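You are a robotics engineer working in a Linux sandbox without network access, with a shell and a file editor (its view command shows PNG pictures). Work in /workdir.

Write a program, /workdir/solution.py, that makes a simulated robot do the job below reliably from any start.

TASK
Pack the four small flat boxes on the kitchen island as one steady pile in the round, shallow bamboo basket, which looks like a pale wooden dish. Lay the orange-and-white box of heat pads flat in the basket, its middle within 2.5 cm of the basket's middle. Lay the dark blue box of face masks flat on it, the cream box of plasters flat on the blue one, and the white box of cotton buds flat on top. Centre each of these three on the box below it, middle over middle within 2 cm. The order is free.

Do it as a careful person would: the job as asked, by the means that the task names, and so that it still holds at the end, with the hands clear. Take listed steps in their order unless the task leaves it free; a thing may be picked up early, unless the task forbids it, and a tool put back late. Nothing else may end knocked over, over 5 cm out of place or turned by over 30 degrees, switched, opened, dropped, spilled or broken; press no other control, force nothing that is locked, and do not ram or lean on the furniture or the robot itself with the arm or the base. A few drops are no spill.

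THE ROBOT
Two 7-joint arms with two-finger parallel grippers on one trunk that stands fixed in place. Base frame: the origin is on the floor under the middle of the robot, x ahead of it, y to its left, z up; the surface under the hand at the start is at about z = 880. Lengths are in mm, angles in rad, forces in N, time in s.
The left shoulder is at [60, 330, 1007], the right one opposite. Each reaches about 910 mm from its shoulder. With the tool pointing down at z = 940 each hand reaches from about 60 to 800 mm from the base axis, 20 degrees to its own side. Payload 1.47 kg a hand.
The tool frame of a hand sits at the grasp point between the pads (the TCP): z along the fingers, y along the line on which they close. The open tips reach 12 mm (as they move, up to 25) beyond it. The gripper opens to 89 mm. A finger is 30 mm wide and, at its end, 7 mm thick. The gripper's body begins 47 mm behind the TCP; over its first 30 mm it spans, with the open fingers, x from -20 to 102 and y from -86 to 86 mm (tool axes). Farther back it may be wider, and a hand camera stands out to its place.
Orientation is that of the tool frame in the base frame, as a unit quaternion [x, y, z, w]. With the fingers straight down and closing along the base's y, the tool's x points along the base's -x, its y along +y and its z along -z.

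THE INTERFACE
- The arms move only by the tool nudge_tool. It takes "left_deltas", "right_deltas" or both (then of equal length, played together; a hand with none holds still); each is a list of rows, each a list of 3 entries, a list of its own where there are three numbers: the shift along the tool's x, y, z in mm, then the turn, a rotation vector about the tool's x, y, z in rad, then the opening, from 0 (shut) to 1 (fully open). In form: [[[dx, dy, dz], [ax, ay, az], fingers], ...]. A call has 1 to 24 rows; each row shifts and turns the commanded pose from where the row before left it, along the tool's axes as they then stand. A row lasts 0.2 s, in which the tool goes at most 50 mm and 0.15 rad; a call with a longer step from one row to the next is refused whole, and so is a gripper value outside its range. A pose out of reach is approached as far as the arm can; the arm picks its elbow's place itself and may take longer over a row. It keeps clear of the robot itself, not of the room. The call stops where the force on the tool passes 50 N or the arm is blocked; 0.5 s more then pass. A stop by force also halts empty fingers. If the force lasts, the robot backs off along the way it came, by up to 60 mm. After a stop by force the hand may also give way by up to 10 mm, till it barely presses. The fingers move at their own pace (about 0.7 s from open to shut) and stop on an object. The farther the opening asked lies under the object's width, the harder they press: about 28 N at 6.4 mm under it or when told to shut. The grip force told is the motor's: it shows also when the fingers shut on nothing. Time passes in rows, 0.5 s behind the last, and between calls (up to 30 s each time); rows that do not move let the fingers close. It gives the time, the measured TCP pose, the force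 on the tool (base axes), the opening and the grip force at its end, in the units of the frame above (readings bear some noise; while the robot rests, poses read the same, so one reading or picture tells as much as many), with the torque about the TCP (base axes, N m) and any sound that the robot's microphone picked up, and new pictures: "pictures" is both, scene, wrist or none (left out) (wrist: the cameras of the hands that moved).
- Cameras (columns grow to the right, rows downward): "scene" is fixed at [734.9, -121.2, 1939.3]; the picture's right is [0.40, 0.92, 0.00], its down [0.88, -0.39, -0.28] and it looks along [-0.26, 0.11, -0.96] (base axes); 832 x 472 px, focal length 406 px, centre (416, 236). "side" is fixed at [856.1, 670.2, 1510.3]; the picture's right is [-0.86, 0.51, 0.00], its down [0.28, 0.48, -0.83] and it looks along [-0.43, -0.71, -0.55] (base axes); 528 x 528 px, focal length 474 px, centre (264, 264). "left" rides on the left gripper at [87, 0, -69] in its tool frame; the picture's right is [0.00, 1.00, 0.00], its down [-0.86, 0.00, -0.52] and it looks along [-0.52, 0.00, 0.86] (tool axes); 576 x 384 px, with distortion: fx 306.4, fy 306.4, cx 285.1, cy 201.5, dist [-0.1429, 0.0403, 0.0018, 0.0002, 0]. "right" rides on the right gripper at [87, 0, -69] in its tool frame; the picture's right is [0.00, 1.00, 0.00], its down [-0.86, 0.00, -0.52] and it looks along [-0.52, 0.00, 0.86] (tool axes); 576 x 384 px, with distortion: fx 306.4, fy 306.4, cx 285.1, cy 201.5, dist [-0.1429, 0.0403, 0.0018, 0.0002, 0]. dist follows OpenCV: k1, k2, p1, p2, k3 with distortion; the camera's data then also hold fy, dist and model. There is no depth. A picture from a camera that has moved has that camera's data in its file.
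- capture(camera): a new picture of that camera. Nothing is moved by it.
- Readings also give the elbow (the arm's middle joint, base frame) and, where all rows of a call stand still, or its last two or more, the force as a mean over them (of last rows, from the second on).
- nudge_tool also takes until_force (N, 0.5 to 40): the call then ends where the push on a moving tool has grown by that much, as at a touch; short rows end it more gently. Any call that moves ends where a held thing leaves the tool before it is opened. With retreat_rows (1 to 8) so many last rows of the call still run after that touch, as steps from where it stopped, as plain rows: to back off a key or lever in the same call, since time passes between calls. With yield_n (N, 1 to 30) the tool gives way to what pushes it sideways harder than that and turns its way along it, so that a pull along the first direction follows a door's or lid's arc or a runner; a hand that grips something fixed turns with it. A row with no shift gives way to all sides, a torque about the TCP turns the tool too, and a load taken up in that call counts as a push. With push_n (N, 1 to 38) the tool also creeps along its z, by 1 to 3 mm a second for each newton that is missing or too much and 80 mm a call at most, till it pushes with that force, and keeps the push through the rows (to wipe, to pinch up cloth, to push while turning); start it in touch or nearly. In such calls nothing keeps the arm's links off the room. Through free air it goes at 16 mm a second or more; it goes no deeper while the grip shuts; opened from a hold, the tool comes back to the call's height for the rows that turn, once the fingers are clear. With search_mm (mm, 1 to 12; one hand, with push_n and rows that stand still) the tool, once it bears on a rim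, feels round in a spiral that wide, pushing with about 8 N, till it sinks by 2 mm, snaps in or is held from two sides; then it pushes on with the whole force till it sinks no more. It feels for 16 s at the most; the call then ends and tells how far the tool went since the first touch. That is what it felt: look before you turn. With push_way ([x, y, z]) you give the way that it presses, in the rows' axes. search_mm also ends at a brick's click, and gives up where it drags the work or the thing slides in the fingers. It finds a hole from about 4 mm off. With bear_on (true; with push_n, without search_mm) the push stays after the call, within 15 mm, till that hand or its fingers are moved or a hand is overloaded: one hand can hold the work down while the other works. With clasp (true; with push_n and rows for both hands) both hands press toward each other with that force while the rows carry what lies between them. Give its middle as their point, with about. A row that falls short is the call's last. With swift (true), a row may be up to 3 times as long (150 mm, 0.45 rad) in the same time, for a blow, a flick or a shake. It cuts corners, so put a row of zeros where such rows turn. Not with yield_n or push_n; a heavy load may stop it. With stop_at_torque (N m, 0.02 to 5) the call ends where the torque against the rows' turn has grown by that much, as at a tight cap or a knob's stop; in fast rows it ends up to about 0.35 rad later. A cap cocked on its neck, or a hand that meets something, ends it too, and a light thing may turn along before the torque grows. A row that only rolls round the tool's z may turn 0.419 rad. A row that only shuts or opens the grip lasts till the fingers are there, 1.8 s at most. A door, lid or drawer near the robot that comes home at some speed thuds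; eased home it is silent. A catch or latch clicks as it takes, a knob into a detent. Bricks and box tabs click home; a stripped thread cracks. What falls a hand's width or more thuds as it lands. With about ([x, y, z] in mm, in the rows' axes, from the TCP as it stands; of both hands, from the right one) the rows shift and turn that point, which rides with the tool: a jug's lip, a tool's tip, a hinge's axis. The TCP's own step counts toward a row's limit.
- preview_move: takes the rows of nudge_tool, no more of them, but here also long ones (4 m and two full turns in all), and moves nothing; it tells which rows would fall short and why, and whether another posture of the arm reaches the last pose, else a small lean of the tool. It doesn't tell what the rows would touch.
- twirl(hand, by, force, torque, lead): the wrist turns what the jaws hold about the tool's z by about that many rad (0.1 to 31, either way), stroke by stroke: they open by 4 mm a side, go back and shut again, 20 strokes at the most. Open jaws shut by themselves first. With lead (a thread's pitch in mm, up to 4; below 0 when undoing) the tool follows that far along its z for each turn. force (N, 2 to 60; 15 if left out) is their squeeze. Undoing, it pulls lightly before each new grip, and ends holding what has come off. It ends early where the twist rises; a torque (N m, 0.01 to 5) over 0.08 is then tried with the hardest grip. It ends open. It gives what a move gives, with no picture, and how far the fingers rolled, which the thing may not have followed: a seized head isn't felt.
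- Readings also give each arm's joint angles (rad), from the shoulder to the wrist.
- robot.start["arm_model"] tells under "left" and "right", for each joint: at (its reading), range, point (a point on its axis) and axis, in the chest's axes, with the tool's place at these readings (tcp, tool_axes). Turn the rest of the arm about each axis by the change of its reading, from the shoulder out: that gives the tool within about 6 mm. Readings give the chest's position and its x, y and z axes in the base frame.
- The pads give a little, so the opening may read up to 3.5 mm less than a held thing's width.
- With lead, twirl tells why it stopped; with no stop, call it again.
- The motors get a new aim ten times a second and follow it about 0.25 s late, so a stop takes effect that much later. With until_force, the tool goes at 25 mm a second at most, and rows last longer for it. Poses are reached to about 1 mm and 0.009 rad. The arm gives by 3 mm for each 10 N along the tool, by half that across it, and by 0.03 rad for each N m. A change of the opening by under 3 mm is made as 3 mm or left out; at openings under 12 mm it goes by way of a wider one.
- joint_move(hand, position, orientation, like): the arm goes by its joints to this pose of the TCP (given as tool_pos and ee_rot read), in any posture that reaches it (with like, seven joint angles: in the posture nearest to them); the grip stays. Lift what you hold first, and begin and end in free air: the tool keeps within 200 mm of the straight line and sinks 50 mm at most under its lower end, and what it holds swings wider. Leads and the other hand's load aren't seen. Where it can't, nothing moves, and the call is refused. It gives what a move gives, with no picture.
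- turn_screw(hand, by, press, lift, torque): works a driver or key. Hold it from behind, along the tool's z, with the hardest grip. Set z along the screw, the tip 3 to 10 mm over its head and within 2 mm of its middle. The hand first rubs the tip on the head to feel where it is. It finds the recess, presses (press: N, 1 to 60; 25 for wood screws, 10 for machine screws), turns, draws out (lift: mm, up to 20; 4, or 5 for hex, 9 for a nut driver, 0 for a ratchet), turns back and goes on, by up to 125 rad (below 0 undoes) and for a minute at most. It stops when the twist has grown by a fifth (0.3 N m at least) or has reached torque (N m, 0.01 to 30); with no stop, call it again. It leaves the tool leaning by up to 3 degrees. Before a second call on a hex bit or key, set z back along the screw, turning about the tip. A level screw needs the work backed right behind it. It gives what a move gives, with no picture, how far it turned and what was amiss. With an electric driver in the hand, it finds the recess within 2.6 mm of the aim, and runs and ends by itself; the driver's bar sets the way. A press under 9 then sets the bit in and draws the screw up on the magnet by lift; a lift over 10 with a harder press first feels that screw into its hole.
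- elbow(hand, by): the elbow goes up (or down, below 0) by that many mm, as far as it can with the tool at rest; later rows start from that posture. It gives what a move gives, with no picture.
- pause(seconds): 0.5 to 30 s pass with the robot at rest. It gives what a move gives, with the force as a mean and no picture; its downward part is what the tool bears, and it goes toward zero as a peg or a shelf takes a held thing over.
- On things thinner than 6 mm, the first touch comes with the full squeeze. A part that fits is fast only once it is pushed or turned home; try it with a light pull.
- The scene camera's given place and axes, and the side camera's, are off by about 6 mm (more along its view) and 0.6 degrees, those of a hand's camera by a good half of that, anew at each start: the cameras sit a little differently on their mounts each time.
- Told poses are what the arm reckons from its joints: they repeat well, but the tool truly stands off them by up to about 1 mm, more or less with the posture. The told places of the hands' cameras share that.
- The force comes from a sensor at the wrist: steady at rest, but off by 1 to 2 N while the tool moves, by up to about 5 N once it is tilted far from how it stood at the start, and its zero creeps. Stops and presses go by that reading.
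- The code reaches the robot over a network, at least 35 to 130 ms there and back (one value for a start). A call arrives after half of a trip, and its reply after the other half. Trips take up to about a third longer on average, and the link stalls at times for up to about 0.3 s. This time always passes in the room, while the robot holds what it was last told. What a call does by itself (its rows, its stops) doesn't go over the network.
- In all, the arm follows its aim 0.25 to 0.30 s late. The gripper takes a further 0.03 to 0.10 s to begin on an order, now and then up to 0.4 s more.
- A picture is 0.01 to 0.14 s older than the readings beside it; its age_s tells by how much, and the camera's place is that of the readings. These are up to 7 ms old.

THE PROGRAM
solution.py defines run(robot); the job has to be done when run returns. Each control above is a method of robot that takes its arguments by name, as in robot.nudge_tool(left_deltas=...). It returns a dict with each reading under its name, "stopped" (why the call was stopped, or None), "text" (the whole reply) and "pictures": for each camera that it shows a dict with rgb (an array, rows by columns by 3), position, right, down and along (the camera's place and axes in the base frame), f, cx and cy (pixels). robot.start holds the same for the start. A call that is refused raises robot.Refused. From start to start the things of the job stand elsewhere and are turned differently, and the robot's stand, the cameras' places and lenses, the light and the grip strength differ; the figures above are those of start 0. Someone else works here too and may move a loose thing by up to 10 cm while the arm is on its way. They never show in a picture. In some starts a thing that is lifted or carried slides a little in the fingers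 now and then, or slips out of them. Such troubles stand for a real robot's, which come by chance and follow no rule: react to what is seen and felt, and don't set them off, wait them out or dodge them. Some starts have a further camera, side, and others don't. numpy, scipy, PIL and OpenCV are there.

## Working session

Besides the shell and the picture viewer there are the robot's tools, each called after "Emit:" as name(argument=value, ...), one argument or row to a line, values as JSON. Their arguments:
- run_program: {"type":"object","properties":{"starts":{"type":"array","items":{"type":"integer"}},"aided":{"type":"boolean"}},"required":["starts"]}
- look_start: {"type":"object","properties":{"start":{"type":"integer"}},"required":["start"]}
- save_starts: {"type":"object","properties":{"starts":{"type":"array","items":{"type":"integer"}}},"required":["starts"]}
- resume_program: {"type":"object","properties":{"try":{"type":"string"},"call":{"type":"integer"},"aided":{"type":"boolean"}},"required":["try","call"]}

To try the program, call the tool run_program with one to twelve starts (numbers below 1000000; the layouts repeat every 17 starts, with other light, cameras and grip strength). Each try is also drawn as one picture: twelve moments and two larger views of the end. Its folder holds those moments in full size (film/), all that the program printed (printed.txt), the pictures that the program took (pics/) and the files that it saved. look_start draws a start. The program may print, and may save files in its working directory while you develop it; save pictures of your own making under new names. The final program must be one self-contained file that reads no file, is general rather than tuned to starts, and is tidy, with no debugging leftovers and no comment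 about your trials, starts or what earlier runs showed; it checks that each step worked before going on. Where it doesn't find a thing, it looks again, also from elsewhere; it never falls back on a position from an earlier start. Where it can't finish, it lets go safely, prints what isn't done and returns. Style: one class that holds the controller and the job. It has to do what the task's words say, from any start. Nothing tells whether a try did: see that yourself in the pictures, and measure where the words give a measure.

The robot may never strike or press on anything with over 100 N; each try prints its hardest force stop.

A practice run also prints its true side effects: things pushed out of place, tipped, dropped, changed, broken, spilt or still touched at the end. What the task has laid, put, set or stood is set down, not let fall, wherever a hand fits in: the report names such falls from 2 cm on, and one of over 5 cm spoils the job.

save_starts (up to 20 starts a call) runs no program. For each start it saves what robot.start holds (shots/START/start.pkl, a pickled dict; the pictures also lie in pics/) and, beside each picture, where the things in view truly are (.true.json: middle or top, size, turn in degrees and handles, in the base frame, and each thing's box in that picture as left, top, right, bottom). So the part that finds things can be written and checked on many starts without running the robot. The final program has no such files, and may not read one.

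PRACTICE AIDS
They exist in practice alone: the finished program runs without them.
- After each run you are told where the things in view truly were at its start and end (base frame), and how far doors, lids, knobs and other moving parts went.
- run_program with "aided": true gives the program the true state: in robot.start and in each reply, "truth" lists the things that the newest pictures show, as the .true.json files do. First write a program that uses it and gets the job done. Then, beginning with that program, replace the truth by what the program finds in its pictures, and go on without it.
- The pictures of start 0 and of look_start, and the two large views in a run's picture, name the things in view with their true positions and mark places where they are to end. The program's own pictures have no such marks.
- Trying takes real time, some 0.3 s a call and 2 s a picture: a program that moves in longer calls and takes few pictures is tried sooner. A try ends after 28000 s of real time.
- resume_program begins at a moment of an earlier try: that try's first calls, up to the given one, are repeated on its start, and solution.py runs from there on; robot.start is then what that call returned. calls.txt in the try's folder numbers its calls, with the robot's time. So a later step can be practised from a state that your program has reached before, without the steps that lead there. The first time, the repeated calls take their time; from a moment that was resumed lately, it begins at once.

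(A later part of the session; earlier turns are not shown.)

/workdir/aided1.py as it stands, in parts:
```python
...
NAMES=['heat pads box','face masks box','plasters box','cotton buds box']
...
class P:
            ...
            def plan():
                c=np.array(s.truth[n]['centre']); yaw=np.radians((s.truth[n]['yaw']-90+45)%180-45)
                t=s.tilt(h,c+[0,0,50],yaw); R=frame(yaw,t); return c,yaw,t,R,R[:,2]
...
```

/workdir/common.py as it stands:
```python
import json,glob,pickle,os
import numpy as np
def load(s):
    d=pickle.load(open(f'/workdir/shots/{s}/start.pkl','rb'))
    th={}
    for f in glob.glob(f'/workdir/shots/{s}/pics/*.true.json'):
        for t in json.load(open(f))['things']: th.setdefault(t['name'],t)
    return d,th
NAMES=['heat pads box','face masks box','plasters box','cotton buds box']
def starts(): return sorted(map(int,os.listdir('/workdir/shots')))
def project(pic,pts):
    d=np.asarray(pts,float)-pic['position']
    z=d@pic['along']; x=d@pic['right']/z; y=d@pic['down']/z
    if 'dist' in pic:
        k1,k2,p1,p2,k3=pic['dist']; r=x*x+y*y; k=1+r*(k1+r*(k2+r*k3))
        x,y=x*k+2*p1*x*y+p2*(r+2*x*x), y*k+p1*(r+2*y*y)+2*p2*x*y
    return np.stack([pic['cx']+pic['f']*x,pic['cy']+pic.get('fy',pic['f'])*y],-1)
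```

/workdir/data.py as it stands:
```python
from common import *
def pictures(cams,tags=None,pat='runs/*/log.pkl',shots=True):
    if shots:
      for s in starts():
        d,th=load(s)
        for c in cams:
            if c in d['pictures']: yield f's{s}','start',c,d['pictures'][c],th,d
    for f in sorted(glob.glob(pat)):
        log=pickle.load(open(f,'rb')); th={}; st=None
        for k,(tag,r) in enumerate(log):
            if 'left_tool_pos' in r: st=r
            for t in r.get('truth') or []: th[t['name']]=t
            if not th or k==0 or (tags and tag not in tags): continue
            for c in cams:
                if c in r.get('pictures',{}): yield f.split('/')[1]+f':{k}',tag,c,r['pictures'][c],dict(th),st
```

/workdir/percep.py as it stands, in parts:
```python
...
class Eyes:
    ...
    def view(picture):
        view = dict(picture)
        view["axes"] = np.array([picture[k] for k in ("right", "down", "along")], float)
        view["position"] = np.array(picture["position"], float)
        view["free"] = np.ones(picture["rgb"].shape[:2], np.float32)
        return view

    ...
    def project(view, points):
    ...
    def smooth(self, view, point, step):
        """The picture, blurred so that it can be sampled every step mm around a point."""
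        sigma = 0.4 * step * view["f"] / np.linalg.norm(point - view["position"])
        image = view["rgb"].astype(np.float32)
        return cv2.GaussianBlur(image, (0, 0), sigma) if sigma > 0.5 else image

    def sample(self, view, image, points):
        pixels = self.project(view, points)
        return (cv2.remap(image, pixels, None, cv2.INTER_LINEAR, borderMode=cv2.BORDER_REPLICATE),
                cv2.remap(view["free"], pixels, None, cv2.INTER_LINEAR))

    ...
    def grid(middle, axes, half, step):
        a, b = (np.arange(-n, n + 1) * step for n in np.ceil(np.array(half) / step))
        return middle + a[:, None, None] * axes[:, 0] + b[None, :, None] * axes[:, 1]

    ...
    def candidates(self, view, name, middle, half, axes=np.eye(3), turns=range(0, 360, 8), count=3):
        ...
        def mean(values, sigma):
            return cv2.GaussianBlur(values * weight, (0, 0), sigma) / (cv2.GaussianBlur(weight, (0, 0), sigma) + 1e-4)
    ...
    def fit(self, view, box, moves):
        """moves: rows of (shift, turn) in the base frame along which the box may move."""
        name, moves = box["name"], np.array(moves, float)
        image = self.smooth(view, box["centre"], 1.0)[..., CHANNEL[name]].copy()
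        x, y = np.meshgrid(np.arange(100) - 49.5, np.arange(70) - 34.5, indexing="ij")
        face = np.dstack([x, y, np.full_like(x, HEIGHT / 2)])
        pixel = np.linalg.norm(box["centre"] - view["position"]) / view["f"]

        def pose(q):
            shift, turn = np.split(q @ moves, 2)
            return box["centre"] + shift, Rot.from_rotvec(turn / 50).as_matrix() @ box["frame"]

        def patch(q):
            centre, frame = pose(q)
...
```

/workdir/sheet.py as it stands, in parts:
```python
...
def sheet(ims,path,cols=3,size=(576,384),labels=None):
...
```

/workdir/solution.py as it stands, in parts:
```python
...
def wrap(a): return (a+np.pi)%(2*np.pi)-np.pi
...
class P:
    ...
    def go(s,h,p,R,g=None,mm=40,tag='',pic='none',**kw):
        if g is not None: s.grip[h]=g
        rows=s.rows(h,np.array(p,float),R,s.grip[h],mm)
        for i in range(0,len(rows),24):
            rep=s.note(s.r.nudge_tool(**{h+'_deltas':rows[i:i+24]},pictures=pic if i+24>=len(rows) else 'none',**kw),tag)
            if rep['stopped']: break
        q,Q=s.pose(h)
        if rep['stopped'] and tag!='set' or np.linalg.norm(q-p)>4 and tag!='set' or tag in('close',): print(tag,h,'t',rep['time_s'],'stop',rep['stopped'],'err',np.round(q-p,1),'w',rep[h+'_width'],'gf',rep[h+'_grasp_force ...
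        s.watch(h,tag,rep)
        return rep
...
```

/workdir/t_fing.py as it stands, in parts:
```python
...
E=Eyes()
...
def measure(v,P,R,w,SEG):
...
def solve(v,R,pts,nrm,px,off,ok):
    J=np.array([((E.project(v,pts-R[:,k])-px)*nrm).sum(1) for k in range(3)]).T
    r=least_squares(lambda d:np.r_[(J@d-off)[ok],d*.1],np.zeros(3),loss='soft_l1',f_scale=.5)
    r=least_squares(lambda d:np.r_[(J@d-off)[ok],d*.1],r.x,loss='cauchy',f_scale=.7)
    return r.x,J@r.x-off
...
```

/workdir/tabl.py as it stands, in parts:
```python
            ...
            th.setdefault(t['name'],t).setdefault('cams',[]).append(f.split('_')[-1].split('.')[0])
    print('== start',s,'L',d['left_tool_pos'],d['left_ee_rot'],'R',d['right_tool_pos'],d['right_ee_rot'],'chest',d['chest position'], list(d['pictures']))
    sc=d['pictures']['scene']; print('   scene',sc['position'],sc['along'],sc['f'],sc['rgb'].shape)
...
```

```bash
cd /workdir; cat > t_fing2.py <<'E'
from t_fing import *
import t_fing
np.set_printoptions(linewidth=200,precision=2,suppress=True)
SEG=[((-15,0,-16),(-15,0,7)),((-11,0,12),(10,0,12)),((15,2.5,11),(15,5,11)),((15.5,7,9),(15.5,7,3)),((15.5,8.3,-6),(15.5,8.3,-18))]
FLAT=np.eye(6)[[0,1,2,5]]
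out={};RES=[]
for id,tag,c,p,th,st in pictures(['left','right'],tags=['view','hover','back'],pat='runs/00[34]*/log.pkl',shots=False):
    v=E.view(p); P=np.array(st[c+'_tool_pos']); R=Rot.from_quat(st[c+'_ee_rot']).as_matrix(); p0=v['position'].copy()
    if st[c+'_width']<85: continue
    d=np.zeros(3)
    for it in range(2):
        v['position']=p0+R@d
        pts,nrm,px,off,stg,seg=measure(v,P,R,st[c+'_width'],SEG); dd,res=solve(v,R,pts,nrm,px,off,stg>.1); d+=dd
    RES.append(res)
    errs=[]
    ts=[t for n,t in th.items() if n in NAMES and t['tilt']==0 and np.linalg.norm(R.T@(t['centre']-P)*[1,1,0])<30]
    if not ts: continue
    t=max(ts,key=lambda t:t['centre'][2])
    for dd in (d*0,d):
        v['position']=p0+R@dd
        b=E.candidates(v,t['name'][:-4],np.array(t['centre'])+[0,0,14],(20,20),count=1)[0]; b=E.fit(v,b,FLAT)
        errs.append(R.T@(b['centre']-t['centre']))
    out.setdefault(id.split(':')[0]+c,[]).append(np.r_[d,errs[0],errs[1],(np.abs(res)<1).mean(),b['score']])
for k,a in out.items():
    a=np.array(a); print(k,len(a),'d',np.median(a[:,:3],0),a[:,:3].std(0),'raw',np.median(a[:,3:6],0),'cal',np.median(a[:,6:9],0),a[:,6:9].std(0),'inl',a[:,9].min(),'sc',a[:,10].min().round(2))
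A=np.vstack([np.array(a) for a in out.values()]); print(A[:,3:9].mean(0),A[:,3:9].std(0))
print(-np.median(RES,0).reshape(2,-1,8).mean(0))
E
python3 t_fing2.py
```

```text
003_start15left 6 d [ 3.24  0.26 -0.96] [0.81 0.6  0.85] raw [-3.19  0.46  2.64] cal [0.17 0.49 1.89] [1.06 0.64 2.16] inl 0.525 sc 0.89
003_start15right 6 d [-0.3   1.01  0.22] [0.18 0.12 0.35] raw [-0.28 -0.24  0.71] cal [-0.43  0.64  1.07] [1.97 1.07 1.73] inl 0.625 sc 0.74
004_start0left 6 d [ 0.66 -1.12 -4.22] [1.67 1.02 1.98] raw [-0.96  1.07  6.54] cal [ 0.46 -0.1   1.63] [1.7  1.08 1.73] inl 0.5 sc 0.75
004_start0right 6 d [-0.19  0.83 -3.91] [0.19 0.11 0.22] raw [-0.04 -0.95  6.56] cal [-0.14 -0.17  2.61] [0.68 0.6  0.75] inl 0.55 sc 0.73
004_start10left 6 d [-0.28 -1.24 -0.95] [0.13 0.23 0.13] raw [-0.06  1.9   3.23] cal [-0.24  0.7   2.2 ] [0.99 0.21 1.32] inl 0.5875 sc 0.76
004_start10right 5 d [1.5  1.91 0.49] [0.22 0.05 0.18] raw [-1.9  -2.38  2.18] cal [-0.51 -0.47  2.66] [0.28 0.16 0.53] inl 0.7375 sc 0.76
004_start11left 6 d [-1.89  3.53  0.88] [1.26 0.88 1.6 ] raw [ 1.8  -3.46  0.8 ] cal [-0.09  0.1   1.67] [1.55 0.79 1.79] inl 0.4125 sc 0.75
004_start11right 5 d [ 0.72 -0.42  0.82] [0.07 0.15 0.18] raw [-0.9   1.02  0.12] cal [-0.25  0.59  0.96] [0.72 0.27 1.14] inl 0.7875 sc 0.74
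004_start15left 5 d [ 5.88 -1.53 -3.12] [2.   1.26 2.38] raw [-3.74  0.4   3.39] cal [ 2.76 -0.91 -1.89] [1.83 1.09 2.31] inl 0.5 sc 0.89
004_start15right 6 d [-0.21  0.92  0.28] [1.22 1.01 1.46] raw [-0.27 -0.08  2.25] cal [0.46 0.23 1.76] [1.5  0.77 1.21] inl 0.4375 sc 0.8
004_start5left 6 d [-1.59  3.39  1.33] [1.88 1.24 2.24] raw [ 1.94 -3.27 -0.05] cal [ 1.39 -0.12  0.98] [1.89 1.18 2.74] inl 0.4875 sc 0.78
004_start5right 6 d [-2.93 -0.97 -1.34] [0.05 0.16 0.26] raw [2.29 2.03 3.68] cal [-0.61  1.08  2.16] [1.17 0.45 1.35] inl 0.5625 sc 0.8
004_start7left 5 d [-3.15 -2.86  1.99] [2.32 1.46 2.33] raw [ 3.93  2.69 -0.28] cal [ 0.77 -0.62  1.9 ] [2.53 1.22 2.68] inl 0.35 sc 0.83
004_start7right 6 d [-4.7  -1.01  3.82] [2.24 1.48 2.68] raw [ 4.74  0.32 -1.99] cal [ 0.31 -0.77  1.75] [2.14 1.37 2.62] inl 0.4 sc 0.81
[ 0.39 -0.05  2.22  0.52 -0.11  1.38] [2.52 1.87 2.64 1.81 1.16 2.08]
[[-0.64 -0.74 -0.54 -0.63 -0.62 -0.65 -0.71 -0.63]
 [-0.55 -0.56 -0.51 -0.54 -0.5  -0.5  -0.52 -0.59]
 [ 0.42  0.45  0.47  0.47  0.49  0.49  0.4   0.42]
 [-0.16 -0.14 -0.11 -0.08 -0.1  -0.05 -0.05 -0.07]
 [-1.01 -0.55 -0.64 -0.55 -0.48 -0.5  -0.47 -0.54]]
```

```bash
cd /workdir; cat >> percep.py <<'E'
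FINGER_EDGES = (((-14.6, 0, -16), (-14.6, 0, 7)), ((-11, 0, 11.6), (10, 0, 11.6)), ((15.2, 2.5, 11), (15.2, 5, 11)),
                ((15.5, 7, 9), (15.5, 7, 3)), ((15.5, 8.1, -6), (15.5, 8.1, -18)))
OFFSETS = np.stack(np.meshgrid(*[np.arange(-9, 9.1, 0.5)] * 3), -1).reshape(-1, 3)
def finger_votes(self, view, tcp, rotation, width):
    lines = np.array([np.linspace(a, b, 8) for a, b in FINGER_EDGES]) + (0, width / 2, 0)
    lines = tcp + np.concatenate([lines, lines[:, ::-1] * (1, -1, 1)]) @ rotation.T
    pixels = self.project(view, lines)
    along = np.repeat(pixels[:, -1] - pixels[:, 0], 8, axis=0)
    outward = along[:, ::-1] * (1, -1) / np.linalg.norm(along, axis=1, keepdims=True)
    lines, pixels = lines.reshape(-1, 3), pixels.reshape(-1, 2)
    gain = np.array([((self.project(view, lines - axis) - pixels) * outward).sum(1) for axis in rotation.T])
    across = pixels[:, None] + np.arange(-164, 165)[:, None] / 4 * outward[:, None]
    red = cv2.GaussianBlur(view["rgb"][..., 0].astype(np.float32), (0, 0), 0.8)
    profile = cv2.remap(red, across.astype(np.float32), None, cv2.INTER_LINEAR)
    step = np.maximum(profile[:, 8:] - profile[:, :-8], 0) * (profile[:, :-8] < 130)
    step /= step.max(1, keepdims=True) + 15
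    index = np.clip(np.round(4 * OFFSETS @ gain).astype(int) + 160, 0, 320)
    return step[np.arange(len(step)), index].mean(1)
Eyes.finger_votes=finger_votes
E
cat > t_fing3.py <<'E'
from data import *; from percep import *
np.set_printoptions(linewidth=200,precision=2,suppress=True)
E=Eyes(); FLAT=np.eye(6)[[0,1,2,5]]
out={};V={};per={}
for id,tag,c,p,th,st in pictures(['left','right'],tags=['view','hover','back'],pat='runs/00[34]*/log.pkl',shots=False):
    v=E.view(p); P=np.array(st[c+'_tool_pos']); R=Rot.from_quat(st[c+'_ee_rot']).as_matrix(); p0=v['position'].copy()
    if st[c+'_width']<85: continue
    k=id.split(':')[0]+c
    vo=E.finger_votes(v,P,R,st[c+'_width']); V[k]=V.get(k,0)+vo; d1=OFFSETS[vo.argmax()]; d=OFFSETS[V[k].argmax()]
    ts=[t for n,t in th.items() if n in NAMES and t['tilt']==0 and np.linalg.norm(R.T@(t['centre']-P)*[1,1,0])<30]
    if not ts: continue
    t=max(ts,key=lambda t:t['centre'][2])
    v['position']=p0+R@d
    b=E.candidates(v,t['name'][:-4],np.array(t['centre'])+[0,0,14],(20,20),count=1)[0]; b=E.fit(v,b,FLAT)
    e=R.T@(b['centre']-t['centre']); per.setdefault(t['name'],[]).append(np.r_[e,np.linalg.norm(b['centre']-p0)/np.linalg.norm(t['centre']-p0)*100,np.degrees(np.arctan2(b['frame'][1,0],b['frame'][0,0]))+90-t['yaw']])
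    out.setdefault(k,[]).append(np.r_[d1,e,vo.max(),b['score']])
for k,a in out.items():
    a=np.array(a); print(k,len(a),'d',np.median(a[:,:3],0),a[:,:3].std(0),'cal',np.median(a[:,3:6],0),a[:,3:6].std(0),'vote',a[:,6].min().round(2),'sc',a[:,7].min().round(2))
for k,a in per.items(): print(k,np.median(a,0),np.std(a,0))
E
python3 t_fing3.py
```

```text
003_start15left 6 d [ 3.   0.5 -1. ] [0.24 0.19 0.38] cal [-0.35  0.96  2.14] [0.64 0.59 1.42] vote 0.41 sc 0.89
003_start15right 6 d [-0.5  1.   0. ] [0.19 0.   0.34] cal [-0.76  0.75  0.66] [1.96 1.03 2.06] vote 0.64 sc 0.74
004_start0left 6 d [ 0.5  -1.   -3.75] [0.24 0.19 0.25] cal [-0.45  0.06  2.5 ] [0.83 0.13 0.84] vote 0.41 sc 0.75
004_start0right 6 d [-0.5  1.  -3.5] [0.24 0.24 0.24] cal [-0.54 -0.21  3.03] [0.77 0.65 0.81] vote 0.64 sc 0.73
004_start10left 6 d [-0.5 -1.  -1. ] [0.24 0.24 0.  ] cal [-0.46  0.91  2.23] [1.01 0.23 1.34] vote 0.51 sc 0.76
004_start10right 5 d [1.5 2.  0. ] [0.2 0.2 0.2] cal [-0.4  -0.38  2.68] [0.47 0.11 0.45] vote 0.58 sc 0.76
004_start11left 6 d [-2.   3.5  1. ] [0.19 0.   0.41] cal [-0.2   0.03  1.73] [0.58 0.23 0.64] vote 0.37 sc 0.75
004_start11right 5 d [ 0.5 -0.5  0.5] [0.2  0.2  0.24] cal [-0.49  0.53  1.19] [0.54 0.37 0.7 ] vote 0.73 sc 0.74
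004_start15left 5 d [ 3.   0.5 -0.5] [0.4  0.32 0.6 ] cal [-0.92  0.89  2.9 ] [0.44 0.4  0.53] vote 0.35 sc 0.89
004_start15right 6 d [-1.   1.   0.5] [0.24 0.24 0.34] cal [-0.78  0.92  2.77] [1.5  0.79 1.35] vote 0.33 sc 0.8
004_start5left 6 d [-1.75  3.5   1.5 ] [0.37 0.   0.24] cal [0.19 0.23 1.48] [0.82 0.28 1.  ] vote 0.43 sc 0.78
004_start5right 6 d [-3.  -1.  -1.5] [0.24 0.19 0.41] cal [-0.72  1.03  2.2 ] [1.28 0.52 1.33] vote 0.65 sc 0.8
004_start7left 5 d [-3.  -2.5  2.5] [0.86 0.58 0.68] cal [ 0.4  -0.15  2.21] [0.95 0.42 0.65] vote 0.29 sc 0.83
004_start7right 6 d [-4.5 -1.   3.5] [0.24 0.29 0.53] cal [-0.28 -0.7   2.01] [0.57 0.14 0.63] vote 0.33 sc 0.81
heat pads box [ -0.35   0.38   2.13 101.12   0.16] [1.2  0.58 1.35 0.82 0.41]
face masks box [ -0.24   0.4    2.15 100.95  -0.11] [0.55 0.49 0.78 0.37 0.28]
plasters box [ -1.09  -0.13   2.96 101.61  -0.34] [1.37 0.83 1.3  0.79 0.38]
cotton buds box [ -0.16   0.53   1.93 100.77  -0.28] [0.79 0.88 1.15 0.6  0.44]
```

```bash
cd /workdir; sed -i 's/face = np.dstack(\[x, y, /face = np.dstack([0.989 * x, 0.989 * y, /' percep.py; cat > t_b0.py <<'E'
from data import *; from percep import *; from sheet import sheet
E=Eyes(); ims=[];lb=[]
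L=list(pictures(['scene'],tags=['none']))[::3][:12]+[x for x in pictures(['left','right'],tags=['peek','back','over'],pat='runs/004_start[05]/log.pkl',shots=False)][::2][:12]
for id,tag,c,p,th,st in L:
    t=th['bamboo basket']; v=E.view(p); ax=Rot.from_euler('z',t['yaw'],degrees=True).as_matrix()
    m=np.r_[t['centre'][:2],928]; im,fr=E.sample(v,v['rgb'],E.grid(m,ax,(140,140),1.)); im=(im*fr[...,None]).astype(np.uint8)
    for a in np.arange(0,6.28,.2): cv2.circle(im,(int(140.5+109.5*np.sin(a)),int(140.5+115*np.cos(a))),1,(0,0,255),-1)
    ims.append(im);lb.append(tag)
sheet(ims,'viz/a.png',cols=6,size=(270,270),labels=lb)
E
python3 t_b0.py
```

```text
(no output)
```

View /workdir/viz/a.png

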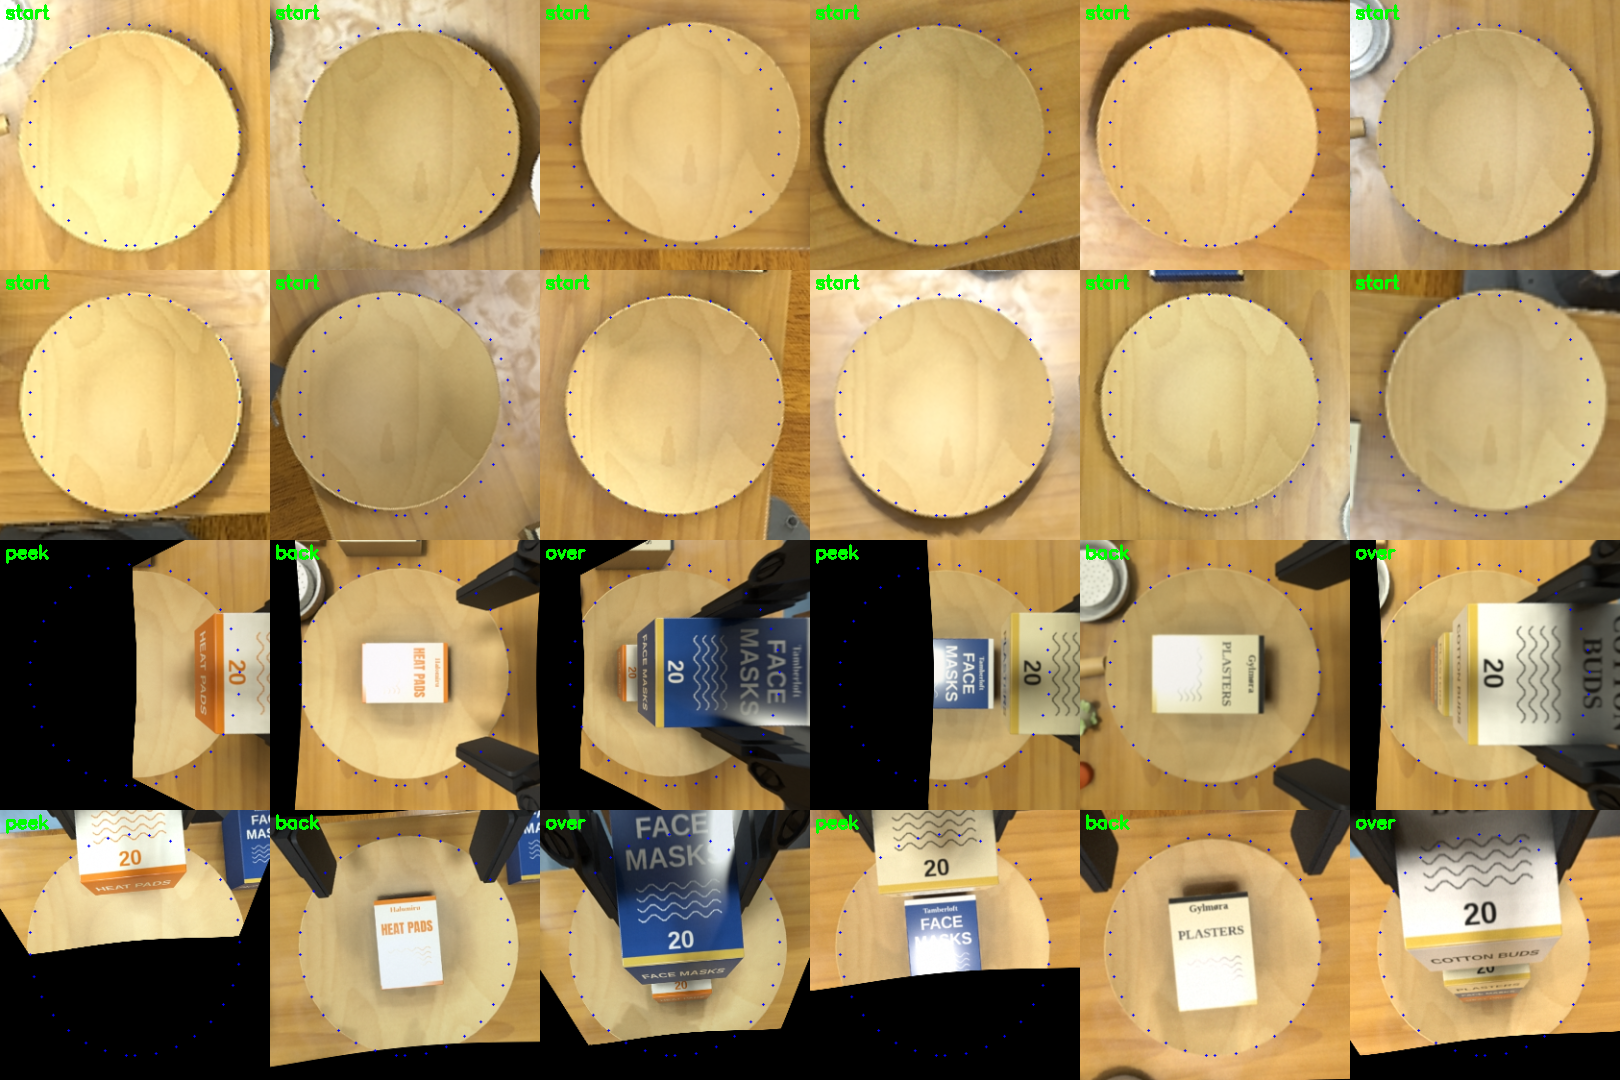

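```bash
cd /workdir; cat >> percep.py <<'E'
RIM_Z, RIM_R = 921.0, 114.0
def rings(self, view, middle, half, step, z=None, radius=None, floor=1.5):
    z=z or RIM_Z; radius=radius or RIM_R
    middle = np.r_[middle[:2], z]
    n = int(radius / step) + 3
    points = self.grid(middle, np.eye(3), np.array(half) + n * step, step)
    image, free = self.sample(view, self.smooth(view, middle, step), points)
    free = cv2.erode(free, np.ones((5, 5)))
    down, across = np.gradient(cv2.GaussianBlur(image, (0, 0), 0.8), axis=(0, 1))
    field = np.dstack([(down ** 2 - across ** 2).sum(2), (2 * down * across).sum(2)])
    field *= (free / ((down ** 2 + across ** 2).sum(2) + 3 * floor ** 2))[..., None]
    x, y = np.mgrid[-n:n + 1, -n:n + 1]
    ring = np.exp(-(np.hypot(x, y) - radius / step) ** 2).astype(np.float32)
    ring /= ring.sum()
    angle = 2 * np.arctan2(y, x)
    pattern = np.dstack([ring * np.cos(angle), ring * np.sin(angle)]).astype(np.float32)
    seen = cv2.matchTemplate(free, ring, cv2.TM_CCORR)
    scores = cv2.matchTemplate(field, pattern, cv2.TM_CCORR) / np.maximum(seen, 0.35)
    out=[]
    for _ in range(4):
        i, j = np.unravel_index(scores.argmax(), scores.shape)
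        inside = (np.abs(np.hypot(x, y) * step - 0.8 * radius) < 12) & (free[i:i + 2 * n + 1, j:j + 2 * n + 1] > 0.9)
        col = np.median(image[i:i + 2 * n + 1, j:j + 2 * n + 1][inside], axis=0) if inside.any() else np.ones(3)
        out.append((points[i + n, j + n], scores[i, j], seen[i, j], col))
        cv2.circle(scores, (int(j), int(i)), int(25 / step), -1.0, -1)
    return out
Eyes.rings=rings
E
cat > t_b1.py <<'E'
from data import *; from percep import *
np.set_printoptions(linewidth=200,precision=2,suppress=True)
E=Eyes(); V={}; L=[]
for id,tag,c,p,th,st in pictures(['left','right'],tags=['view','hover','back'],pat='runs/004_start[05]/log.pkl',shots=False):
    v=E.view(p); P=np.array(st[c+'_tool_pos']); R=Rot.from_quat(st[c+'_ee_rot']).as_matrix(); k=id.split(':')[0]+c
    V[k]=V.get(k,0)+E.finger_votes(v,P,R,st[c+'_width']); v['position']+=R@OFFSETS[V[k].argmax()]
    if tag=='back': L.append((v,np.array(th['bamboo basket']['centre'])))
for z in (917,920,923,926,929):
    print(z,[ (r,round(float(np.mean([E.rings(v,m,(10,10),1.5,z,r)[0][1] for v,m in L])),2)) for r in (110,111,112,113,114,115,116,117)])
G=[];B=[]
for id,tag,c,p,th,st in pictures(['scene'],tags=['scene']):
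    m=np.array(th['bamboo basket']['centre']); o=E.rings(E.view(p),np.array([560,0]),(400,450),2.5)
    g=[x for x in o if np.linalg.norm((x[0]-m)[:2])<30]; b=[x for x in o if np.linalg.norm((x[0]-m)[:2])>=30]
    f=lambda x:np.r_[x[1],x[2],x[3][0],x[3][1]/x[3][0],x[3][2]/x[3][0]]
    G.append(np.r_[f(g[0]),np.linalg.norm((g[0][0]-m)[:2])]); B.append(f(b[0]))
print(np.percentile(G,[0,10,50,90,100],axis=0)); B=np.array(B); print(B[np.argsort(-B[:,0])[:6]])
E
python3 t_b1.py
```

```text
917 [(110, 0.38), (111, 0.39), (112, 0.41), (113, 0.43), (114, 0.46), (115, 0.54), (116, 0.67), (117, 0.76)]
920 [(110, 0.4), (111, 0.42), (112, 0.44), (113, 0.48), (114, 0.6), (115, 0.72), (116, 0.81), (117, 0.83)]
923 [(110, 0.43), (111, 0.45), (112, 0.52), (113, 0.67), (114, 0.78), (115, 0.84), (116, 0.81), (117, 0.7)]
926 [(110, 0.48), (111, 0.59), (112, 0.72), (113, 0.82), (114, 0.83), (115, 0.77), (116, 0.62), (117, 0.51)]
929 [(110, 0.65), (111, 0.78), (112, 0.83), (113, 0.81), (114, 0.7), (115, 0.55), (116, 0.47), (117, 0.44)]Traceback (most recent call last):
  File "/workdir/t_b1.py", line 15, in <module>
    G.append(np.r_[f(g[0]),np.linalg.norm((g[0][0]-m)[:2])]); B.append(f(b[0]))
                     ~^^^
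IndexError: list index out of range
```

```bash
cd /workdir; sed -i 's/RIM_Z, RIM_R = 921.0, 114.0/RIM_Z, RIM_R = 924.0, 114.5/' percep.py; sed -i '/^for z in/,+1d' t_b1.py; sed -i 's/^    G.append/    if not g or g[0][1]<b[0][1]+.1: print(id,m,[(x[0],x[1],x[2]) for x in o[:2]]); continue\n    G.append/' t_b1.py; python3 t_b1.py
```

```text
s35 [489. -32. 904.] [(array([957.5, 342.5, 924. ]), np.float32(0.8150834), np.float32(0.38329154)), (array([935., 355., 924.]), np.float32(0.769745), np.float32(0.35286516))]
[[  0.73   1.   134.06   0.8    0.47   1.8 ]
 [  0.81   1.   200.51   0.82   0.51   2.24]
 [  0.89   1.   228.49   0.86   0.57   9.71]
 [  0.94   1.   247.66   0.91   0.62  12.53]
 [  0.95   1.   254.44   0.92   0.66  15.7 ]]
[[  0.66   0.32 162.56   0.81   0.54]
 [  0.64   0.38 116.75   0.75   0.48]
 [  0.61   0.28  75.33   0.69   0.29]
 [  0.59   0.56  95.71   0.72   0.34]
 [  0.58   1.    86.65   0.64   0.25]
 [  0.57   1.    88.65   0.72   0.36]]
```

```bash
cd /workdir; cat > main.py <<'E'
"""Pile the four flat boxes in the bamboo basket.

The overhead camera gives rough places; the hand cameras give exact ones by fitting the print on
each box and the ring of the basket's rim. Each box is looked at until the fingers are round it,
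measured again in the hand, set down by touch and then checked. Lengths are in mm.

A pose is a pair (position, rotation matrix). A box is a dict with its name, centre and frame;
the frame's columns run along the box, across it and out of its top.
"""
import base64
import itertools

import cv2
import numpy as np
from scipy.spatial.transform import Rotation

ORDER = ("heat pads", "face masks", "plasters", "cotton buds")
HALF = np.array([50.0, 35.0, 14.0])
HEIGHT = 28.0
TABLE = 880.0
BASKET_FLOOR, BASKET_TOP = TABLE + 5, TABLE + 49
RIM_Z, RIM_RADIUS, FLOOR_RADIUS = TABLE + 44, 114.5, 60.0
WORK_MIDDLE, WORK_HALF = np.array([560.0, 0.0, TABLE + HEIGHT]), (440, 520)

# The four printed tops side by side, as a grey PNG at 2 mm a pixel.
PRINTS = """
@@PRINTS@@
"""
PRINT_SCALE = 0.989
PRINT_CHANNEL = dict(zip(ORDER, (2, 0, 2, 2)))
SEARCH_STEP, SEARCH_RADIUS = 2.5, 25
GOOD_MATCH = 0.62

HANDS = ("left", "right")
PARK = {"left": (300.0, 450.0, 1150.0), "right": (300.0, -480.0, 1150.0)}
FULL_OPENING, GRIP_OPENING, HELD_WIDTH = 88.7, 62.0, 69.0
WRIST_BEHIND, WRIST_ASIDE, ARM_REACH, WRIST_TURN = 247.0, 76.0, 630.0, 2.2
# How far the tips reach beyond the TCP, by opening.
TIP_REACH = ((0, 40, 69, 80, 89), (24.5, 24.0, 18.7, 15.4, 12.0))
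# A finger's height over its tip, its thickness and its half width there.
FINGER = ((0, 7, 16), (11, 7, 16), (13, 13, 16), (25, 13, 16), (37, 13, 16), (44, 17, 13),
          (50, 21, 13), (65, 31, 9), (80, 42, 8))
BODY = ((20, 50, -47), (-20, 50, -47), (-55, 20, -85), (102, 15, -75), (87, 15, -62))
# Edges of a finger's outline as its camera sees them, with y counted from the pad.
FINGER_EDGES = (((-14.6, 0, -16), (-14.6, 0, 7)), ((-11, 0, 11.6), (10, 0, 11.6)),
                ((15.2, 2.5, 11), (15.2, 5, 11)), ((15.5, 7, 9), (15.5, 7, 3)),
                ((15.5, 8.1, -6), (15.5, 8.1, -18)))
MOUNT_OFFSETS = np.stack(np.meshgrid(*[np.arange(-9, 9.1, 0.5)] * 3), -1).reshape(-1, 3)

UP = np.array([0.0, 0.0, 1.0])
DOWN = np.diag([1.0, -1.0, -1.0])
ANY_MOVE = np.eye(6)
LEVEL_MOVE, FLAT_MOVE = ANY_MOVE[[0, 1, 2, 5]], ANY_MOVE[[0, 1, 5]]
LEAST_ROOM = 2.5
CARRY_GAP = 18.0
CENTRED = 12.0
ATTEMPTS = 16


class Packer:
    """Sees, moves and does the job. A step that fails raises RuntimeError and is tried anew."""

    def __init__(self, robot):
        self.robot = robot
        self.readings = robot.start
        chest = np.array(robot.start["chest position"])
        self.shoulder = {h: chest + robot.start["arm_model"][h]["point"][0] for h in HANDS}
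        self.opening = dict.fromkeys(HANDS, FULL_OPENING)
        self.mount_votes = {h: -1e-4 * np.linalg.norm(MOUNT_OFFSETS, axis=1) for h in HANDS}
        sheet = np.frombuffer(base64.b64decode(PRINTS), np.uint8)
        sheet = cv2.imdecode(sheet, cv2.IMREAD_GRAYSCALE).astype(np.float32) / 255
        self.prints = dict(zip(ORDER, np.hsplit(sheet, 4)))
        self.patterns = {}
        self.hand = None
        self.held = None
        self.basket = None
        self.boxes = {}
        self.pile = []
        self.spots = []
        self.snags = []

    # Geometry

    @staticmethod
    def turn(axis, degrees):
        return Rotation.from_euler(axis, degrees, degrees=True).as_matrix()

    @staticmethod
    def heading(frame):
        return np.degrees(np.arctan2(frame[1, 0], frame[0, 0]))

    @staticmethod
    def lean(frame):
        return np.degrees(np.arccos(min(1.0, abs(frame[2, 2]))))

    @staticmethod
    def apart(a, b):
        return np.linalg.norm(a[:2] - b[:2])

    @staticmethod
    def corners(box):
        signs = np.array(list(itertools.product((-1, 1), repeat=3)))
        return box["centre"] + (signs * HALF) @ box["frame"].T

    @staticmethod
    def finger_points(opening):
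        """Points on the two fingers in the tool frame, one array for each finger."""
        tip = np.interp(opening, *TIP_REACH)
        points = np.array([(x * half, opening / 2 + y * thick, tip - height)
                           for height, thick, half in FINGER for x in (-1, 0, 1) for y in (0, 1)])
        return points, points * (1, -1, 1)

    def gaps(self, points, but):
        """How far each point is clear of the basket, of snags and of all boxes but one."""
        radius = np.linalg.norm(points[..., :2] - self.basket[:2], axis=-1)
        inside = np.interp(radius, (FLOOR_RADIUS, RIM_RADIUS), (BASKET_FLOOR, BASKET_TOP))
        gaps = np.maximum(radius - RIM_RADIUS - 1, points[..., 2] - inside)
        for snag in self.snags:
            offset = points - snag
            gaps = np.minimum(gaps, np.maximum(np.linalg.norm(offset[..., :2], axis=-1) - 8,
                                               offset[..., 2]))
        for box in self.boxes.values():
            if box["name"] != but:
                local = (points - box["centre"]) @ box["frame"]
                local[..., :2] = np.abs(local[..., :2])
                gaps = np.minimum(gaps, (local - HALF).max(-1))
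        return gaps

    def in_basket(self, box):
        return self.apart(box["centre"], self.basket) < RIM_RADIUS + 15

    def on_table(self, box):
        return self.lean(box["frame"]) < 4 and abs(box["centre"][2] - HALF[2] - TABLE) < 4

    # Pictures

    def capture(self, camera):
        view = dict(self.robot.capture(camera=camera)["pictures"][camera])
        view["axes"] = np.array([view[key] for key in ("right", "down", "along")], float)
        view["position"] = np.array(view["position"], float)
        view["free"] = np.ones(view["rgb"].shape[:2], np.float32)
        view["close"] = camera in HANDS
        return view

    def look(self):
        """The working hand's picture, with its mount corrected and its fingers masked."""
        view = self.capture(self.hand)
        position, rotation = self.pose()
        if self.width() > FULL_OPENING - 2:
            self.mount_votes[self.hand] += self.vote_on_mount(view)
        view["position"] += rotation @ MOUNT_OFFSETS[self.mount_votes[self.hand].argmax()]
        for finger in self.finger_points(self.width()):
            self.hide(view, position + finger[finger[:, 2] > -40] @ rotation.T)
        return view

    def vote_on_mount(self, view):
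        """How well the open fingers' outline fits the picture for each offset of the camera."""
        position, rotation = self.pose()
        lines = np.array([np.linspace(a, b, 8) for a, b in FINGER_EDGES]) + (0, self.width() / 2, 0)
        lines = position + np.concatenate([lines, lines[:, ::-1] * (1, -1, 1)]) @ rotation.T
        pixels = self.project(view, lines)
        along = np.repeat(pixels[:, -1] - pixels[:, 0], 8, axis=0)
        outward = along[:, ::-1] * (1, -1) / np.linalg.norm(along, axis=1, keepdims=True)
        lines, pixels = lines.reshape(-1, 3), pixels.reshape(-1, 2)
        gain = np.array([((self.project(view, lines - axis) - pixels) * outward).sum(1)
                         for axis in rotation.T])
        across = pixels[:, None] + np.arange(-164, 165)[:, None] / 4 * outward[:, None]
        red = cv2.GaussianBlur(view["rgb"][..., 0].astype(np.float32), (0, 0), 0.8)
        profile = cv2.remap(red, across.astype(np.float32), None, cv2.INTER_LINEAR)
        step = np.maximum(profile[:, 8:] - profile[:, :-8], 0) * (profile[:, :-8] < 130)
        step /= step.max(1, keepdims=True) + 15
        index = np.clip(np.round(4 * MOUNT_OFFSETS @ gain).astype(int) + 160, 0, 320)
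        return step[np.arange(len(step)), index].mean(1)

    @staticmethod
    def project(view, points):
        local = (points - view["position"]) @ view["axes"].T
        depth = np.maximum(local[..., 2], 1.0)
        x, y = local[..., 0] / depth, local[..., 1] / depth
        if view.get("dist") is not None:
            k1, k2, p1, p2, k3 = view["dist"]
            r = np.minimum(x * x + y * y, 4.0)
            gain = 1 + r * (k1 + r * (k2 + r * k3))
            x, y = (x * gain + 2 * p1 * x * y + p2 * (r + 2 * x * x),
                    y * gain + 2 * p2 * x * y + p1 * (r + 2 * y * y))
        pixels = np.stack([view["cx"] + view["f"] * x, view["cy"] + view.get("fy", view["f"]) * y], -1)
        return np.clip(pixels, -2000, 2000).astype(np.float32)

    def hide(self, view, points):
        """Mask the part of the picture that a convex thing with these corners covers."""
        points = np.linspace(points[:, None], points[None], 5).reshape(-1, 3)
        outline = cv2.convexHull(self.project(view, points)).astype(np.int32)
        cv2.fillConvexPoly(view["free"], outline, 0.0)
        cv2.polylines(view["free"], [outline], True, 0.0, 6)

    @staticmethod
    def smooth(view, point, step):
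        """The picture, blurred so that it may be sampled every step mm near a point."""
        sigma = 0.4 * step * view["f"] / np.linalg.norm(point - view["position"])
        image = view["rgb"].astype(np.float32)
        return cv2.GaussianBlur(image, (0, 0), sigma) if sigma > 0.5 else image

    def sample(self, view, image, points):
        """The image's values at a grid of points, and where the camera has a free view of them."""
        pixels = self.project(view, points)
        return (cv2.remap(image, pixels, None, cv2.INTER_LINEAR, borderMode=cv2.BORDER_REPLICATE),
                cv2.remap(view["free"], pixels, None, cv2.INTER_LINEAR))

    @staticmethod
    def grid(middle, plane, half, step, margin):
        a, b = (np.arange(-n, n + 1) * step for n in np.ceil(np.array(half) / step) + margin)
        return middle + a[:, None, None] * plane[:, 0] + b[None, :, None] * plane[:, 1]

    # Finding the basket

    def find_basket(self, view, middle, half, least_seen=0.7):
        """The middle of the best ring of the rim's size that is pale wood inside, or None."""
        step = 1.5 if view["close"] else SEARCH_STEP
        middle, n = np.r_[middle[:2], RIM_Z], int(RIM_RADIUS / step) + 3
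        points = self.grid(middle, np.eye(3), half, step, n)
        image, free = self.sample(view, self.smooth(view, middle, step), points)
        free = cv2.erode(free, np.ones((5, 5)))
        down, across = np.gradient(cv2.GaussianBlur(image, (0, 0), 0.8), axis=(0, 1))
        field = np.dstack([(down ** 2 - across ** 2).sum(2), (2 * down * across).sum(2)])
        field *= (free / ((down ** 2 + across ** 2).sum(2) + 7))[..., None]
        x, y = np.mgrid[-n:n + 1, -n:n + 1].astype(np.float32)
        radius, angle = np.hypot(x, y), 2 * np.arctan2(y, x)
        ring = np.exp(-(radius - RIM_RADIUS / step) ** 2)
        ring /= ring.sum()
        scores = cv2.matchTemplate(field, np.dstack([ring * np.cos(angle), ring * np.sin(angle)]),
                                   cv2.TM_CCORR)
        scores /= np.maximum(cv2.matchTemplate(free, ring, cv2.TM_CCORR), least_seen)
        while scores.max() > 0.55:
            i, j = np.unravel_index(scores.argmax(), scores.shape)
            window = np.s_[i:i + 2 * n + 1, j:j + 2 * n + 1]
            wall = (np.abs(radius * step - 0.85 * RIM_RADIUS) < 10) & (free[window] > 0.9)
            red, green, blue = np.median(image[window][wall], axis=0) if wall.any() else (0, 0, 0)
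            if red > 90 and green > 0.74 * red and 0.35 * red < blue < 0.85 * red:
                return points[i + n, j + n]
            cv2.circle(scores, (int(j), int(i)), int(25 / step), -1.0, -1)
        return None

    # Finding the boxes

    @staticmethod
    def edges(image, floor):
        """The directions of an image's edges; those much fainter than floor count little."""
        slope = np.dstack(np.gradient(cv2.GaussianBlur(image, (0, 0), 0.7)))
        return (slope / np.sqrt((slope ** 2).sum(2, keepdims=True) + floor ** 2)).astype(np.float32)

    def pattern(self, name, degrees):
        if (name, degrees) not in self.patterns:
            warp = cv2.getRotationMatrix2D((17, 24.5), degrees, 2 / SEARCH_STEP)
            warp[:, 2] += (SEARCH_RADIUS - 17, SEARCH_RADIUS - 24.5)
            wood = 0.8 if PRINT_CHANNEL[name] == 0 else 0.3
            image = cv2.warpAffine(cv2.GaussianBlur(self.prints[name], (0, 0), 0.5), warp,
                                   (2 * SEARCH_RADIUS + 1,) * 2, borderValue=wood)
            field = self.edges(image, 0.05)
            self.patterns[name, degrees] = field / (field ** 2).sum()
        return self.patterns[name, degrees]

    def guesses(self, view, name, middle, half, plane, count):
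        """The likeliest places of a box's top in a plane."""
        points = self.grid(middle, plane, half, SEARCH_STEP, SEARCH_RADIUS)
        image = self.smooth(view, middle, SEARCH_STEP)[..., PRINT_CHANNEL[name]]
        image, free = self.sample(view, image, points)
        field = self.edges(image, 6.0) * cv2.erode(free, np.ones((3, 3)))[..., None]
        turns = range(0, 360, 8)
        scores = np.array([cv2.matchTemplate(field, self.pattern(name, t), cv2.TM_CCORR) for t in turns])
        best = scores.max(0)
        for _ in range(count):
            i, j = np.unravel_index(best.argmax(), best.shape)
            frame = plane @ self.turn("z", turns[scores[:, i, j].argmax()])
            centre = points[i + SEARCH_RADIUS, j + SEARCH_RADIUS] - frame[:, 2] * HALF[2]
            yield dict(name=name, centre=centre, frame=frame, score=best[i, j])
            cv2.circle(best, (int(j), int(i)), 6, -1.0, -1)

    @staticmethod
    def contrast(image, weight, blur, floor):
        """A patch's detail as a unit vector, freed of shade and glare."""
        def mean(values, sigma):
            return (cv2.GaussianBlur(values * weight, (0, 0), sigma)
                    / (cv2.GaussianBlur(weight, (0, 0), sigma) + 1e-4))

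        detail = mean(image, blur) - mean(image, 3.0)
        detail = (weight * detail / np.sqrt(mean(detail ** 2, 4.0) + floor ** 2)).ravel()
        return detail / (np.linalg.norm(detail) + 1e-6)

    def fit(self, view, box, moves):
        """Move a box till its print lies best on the picture; moves are rows of (shift, turn)."""
        name = box["name"]
        image = self.smooth(view, box["centre"], 1.0)[..., PRINT_CHANNEL[name]].copy()
        x, y = (np.mgrid[:100, :70] - (HALF[:2, None, None] - 0.5)) * PRINT_SCALE
        face = np.dstack([x, y, np.full_like(x, HALF[2])])
        pixel = np.linalg.norm(box["centre"] - view["position"]) / view["f"]

        def placed(amounts):
            shift, turn = np.split(amounts @ moves, 2)
            return box["centre"] + shift, Rotation.from_rotvec(turn / HALF[0]).as_matrix() @ box["frame"]

        def patch(amounts):
            centre, frame = placed(amounts)
            return [cv2.resize(values, (35, 50), interpolation=cv2.INTER_AREA)
                    for values in self.sample(view, image, centre + face @ frame.T)]

        def seen(amounts):
            return self.contrast(patch(amounts)[0], weight, blur, 2.0)

        found = np.zeros(len(moves))
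        for blur in (1.6, 0.7):
            weight = np.pad(patch(found)[1][1:-1, 1:-1] > 0.99, 1).astype(np.float32)
            model = self.contrast(self.prints[name], weight, np.hypot(blur, 0.25 * pixel), 0.03)
            for _ in range(8):
                slopes = np.array([seen(found + d) - seen(found - d) for d in 0.3 * np.eye(len(moves))]) / 0.6
                step = 1.3 * np.linalg.solve(slopes @ slopes.T + 1e-4 * np.eye(len(moves)),
                                             slopes @ (model - seen(found)))
                found += step / max(1.0, np.abs(step).max() / 3)
                if np.abs(step).max() < 0.1:
                    break
        centre, frame = placed(found)
        return dict(name=name, centre=centre, frame=frame,
                    score=float(seen(found) @ model) * min(1.0, weight.mean() / 0.35))

    def confirm(self, view, guess):
        """The exact pose of the box near a guess, or None if it isn't there or is another box."""
        level = self.lean(guess["frame"]) < 1
        moves = FLAT_MOVE if not view["close"] else LEVEL_MOVE if level else ANY_MOVE
        box = self.fit(view, guess, moves)
        if view["close"] and box["score"] > 0.35:
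            box = self.settle(view, self.fit(view, box, ANY_MOVE))
        if box["score"] < GOOD_MATCH:
            return None
        rivals = [self.fit(view, dict(box, name=name), FLAT_MOVE) for name in ORDER
                  if name != box["name"] and PRINT_CHANNEL[name] == PRINT_CHANNEL[box["name"]]]
        return None if any(rival["score"] > box["score"] for rival in rivals) else box

    def settle(self, view, box):
        """Make a box level, and put it at a resting height, where the picture agrees with that."""
        if self.lean(box["frame"]) > 12:
            return box
        level = self.fit(view, dict(box, frame=self.turn("z", self.heading(box["frame"]))), LEVEL_MOVE)
        if self.lean(box["frame"]) > 4 and level["score"] < box["score"] - 0.03:
            return box
        floor = (BASKET_FLOOR if self.basket is not None and self.in_basket(level) else TABLE) + HALF[2]
        error = (level["centre"][2] - floor + HALF[2]) % HEIGHT - HALF[2]
        if abs(error) > 6:
            return level
        ray = level["centre"] - view["position"]
        return self.fit(view, dict(level, centre=level["centre"] - ray * error / ray[2]), FLAT_MOVE)

    def find_box(self, view, name, middle, half):
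        """A box whose top lies about level with middle and within half of it, or None."""
        for guess in self.guesses(view, name, middle, half, np.eye(3), 4):
            box = self.confirm(view, guess) if guess["score"] > 0.22 else None
            if box:
                return box
        return None

    def find_fallen_box(self, view, name, middle):
        """Like find_box, for a box at any height and lean."""
        planes = [np.eye(3)] + [self.turn("z", way) @ self.turn("y", lean)
                                for lean in (20, 42) for way in range(0, 360, 45)]
        guesses = [guess for plane in planes for height in (30, 65, 100) for guess in
                   self.guesses(view, name, np.r_[middle[:2], TABLE + height], (130, 130), plane, 1)]
        for guess in sorted(guesses, key=lambda guess: -guess["score"])[:10]:
            box = self.confirm(view, guess)
            if box:
                return box
        return None

    def find_again(self, view, box, half):
        return self.find_box(view, box["name"], box["centre"] + UP * HALF[2], (half, half))

    # Moving

    def pose(self):
        return (np.array(self.readings[self.hand + "_tool_pos"]),
                Rotation.from_quat(self.readings[self.hand + "_ee_rot"]).as_matrix())

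    def width(self):
        return self.readings[self.hand + "_width"]

    def bearing(self, hand, position):
        x, y, _ = position - self.shoulder[hand]
        return np.arctan2(y, x)

    def angles(self, hand, position, rotation):
        """Heading, pitch and roll, with the heading counted so as to avoid the wrist's stop."""
        heading, pitch, roll = Rotation.from_matrix(rotation @ DOWN).as_euler("ZYX")
        bearing = self.bearing(hand, position)
        return np.array([bearing + (heading - bearing + np.pi) % (2 * np.pi) - np.pi, pitch, roll])

    def reaches(self, hand, position, rotation):
        axis = rotation[:, 2]
        wrist = position - WRIST_BEHIND * axis - self.shoulder[hand]
        stretch = np.hypot(wrist @ axis, np.linalg.norm(np.cross(wrist, axis)) - WRIST_ASIDE)
        twist = self.angles(hand, position, rotation)[0] - self.bearing(hand, position)
        return stretch < ARM_REACH and abs(twist) < WRIST_TURN

    def play(self, rows, **options):
        """Play rows of (shift, turn) at the present opening; tell why they stopped, if they did."""
        fingers = self.opening[self.hand] / FULL_OPENING
        rows = [[np.array(shift).tolist(), np.array(turn).tolist(), fingers] for shift, turn in rows]
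        for first in range(0, len(rows), 24):
            deltas = {self.hand + "_deltas": rows[first:first + 24]}
            self.readings = self.robot.nudge_tool(pictures="none", **deltas, **options)
            if self.held and not self.gripping():
                name = self.held["name"]
                self.boxes[name], self.held = self.held_box(), None
                raise RuntimeError(f"the {name} slipped out of the fingers")
            if self.readings["stopped"]:
                break
        return self.readings["stopped"]

    def rows(self, poses, step):
        """Rows that lead straight from pose to pose in steps of at most step mm."""
        rows, (position, rotation) = [], self.pose()
        for goal in poses:
            start = np.r_[position, self.angles(self.hand, position, rotation)]
            end = np.r_[goal[0], self.angles(self.hand, *goal)]
            shift, turn = np.split(end - start, 2)
            count = int(max(np.linalg.norm(shift) / step, np.linalg.norm(turn) / 0.115)) + 1
            for point in np.linspace(start, end, count + 1)[1:]:
                turned = Rotation.from_euler("ZYX", point[3:]).as_matrix() @ DOWN
                rows.append((rotation.T @ (point[:3] - position),
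                             Rotation.from_matrix(rotation.T @ turned).as_rotvec()))
                position, rotation = point[:3], turned
        return rows

    def move(self, *poses):
        """Go through the poses in free air, and make sure that the last one is reached."""
        for path in (poses, poses[-1:]):
            stopped = self.play(self.rows(path, 25 if self.held else 40) + [np.zeros((2, 3))])
            if stopped:
                raise RuntimeError(stopped)
            position, rotation = self.pose()
            miss = np.linalg.norm(position - poses[-1][0])
            if miss < 3 and Rotation.from_matrix(rotation.T @ poses[-1][1]).magnitude() < 0.03:
                return
        if miss > 8:
            raise RuntimeError(f"the {self.hand} hand fell {miss:.0f} mm short")

    def feel(self, goal, step, slack):
        """Go to a pose or till something is felt; give the distance that is left.

        A stop more than slack short of the pose counts only if it comes again at the same place.
        """
        left = np.inf
        for _ in range(4):
            stopped = self.play(self.rows([goal], step), until_force=3.0)
            before, left = left, np.linalg.norm(goal[0] - self.pose()[0])
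            if not stopped or left < slack or before - left < 2:
                break
        return left

    def set_opening(self, opening):
        self.opening[self.hand] = opening
        self.play([np.zeros((2, 3))])

    def gripping(self):
        return abs(self.width() - HELD_WIDTH) < 3.5 and self.readings[self.hand + "_grasp_force"] > 3

    def skyline(self):
        return max([BASKET_TOP] + [self.corners(box)[:, 2].max() for box in self.boxes.values()])

    def travel(self, goal):
        """Take the empty hand to a pose, over the top of everything."""
        position, rotation = self.pose()
        safe = self.skyline() + 45
        path = []
        if position[2] < safe:
            lifted = position + UP * (safe - position[2])
            backed = position + rotation[:, 2] * (safe - position[2]) / rotation[2, 2]
            path.append((lifted if self.reaches(self.hand, lifted, rotation) else backed, rotation))
        if goal[0][2] < safe:
            path.append((goal[0] + goal[1][:, 2] * (safe - goal[0][2]) / goal[1][2, 2], goal[1]))
        self.move(*path, goal)

    def park(self):
        if self.hand:
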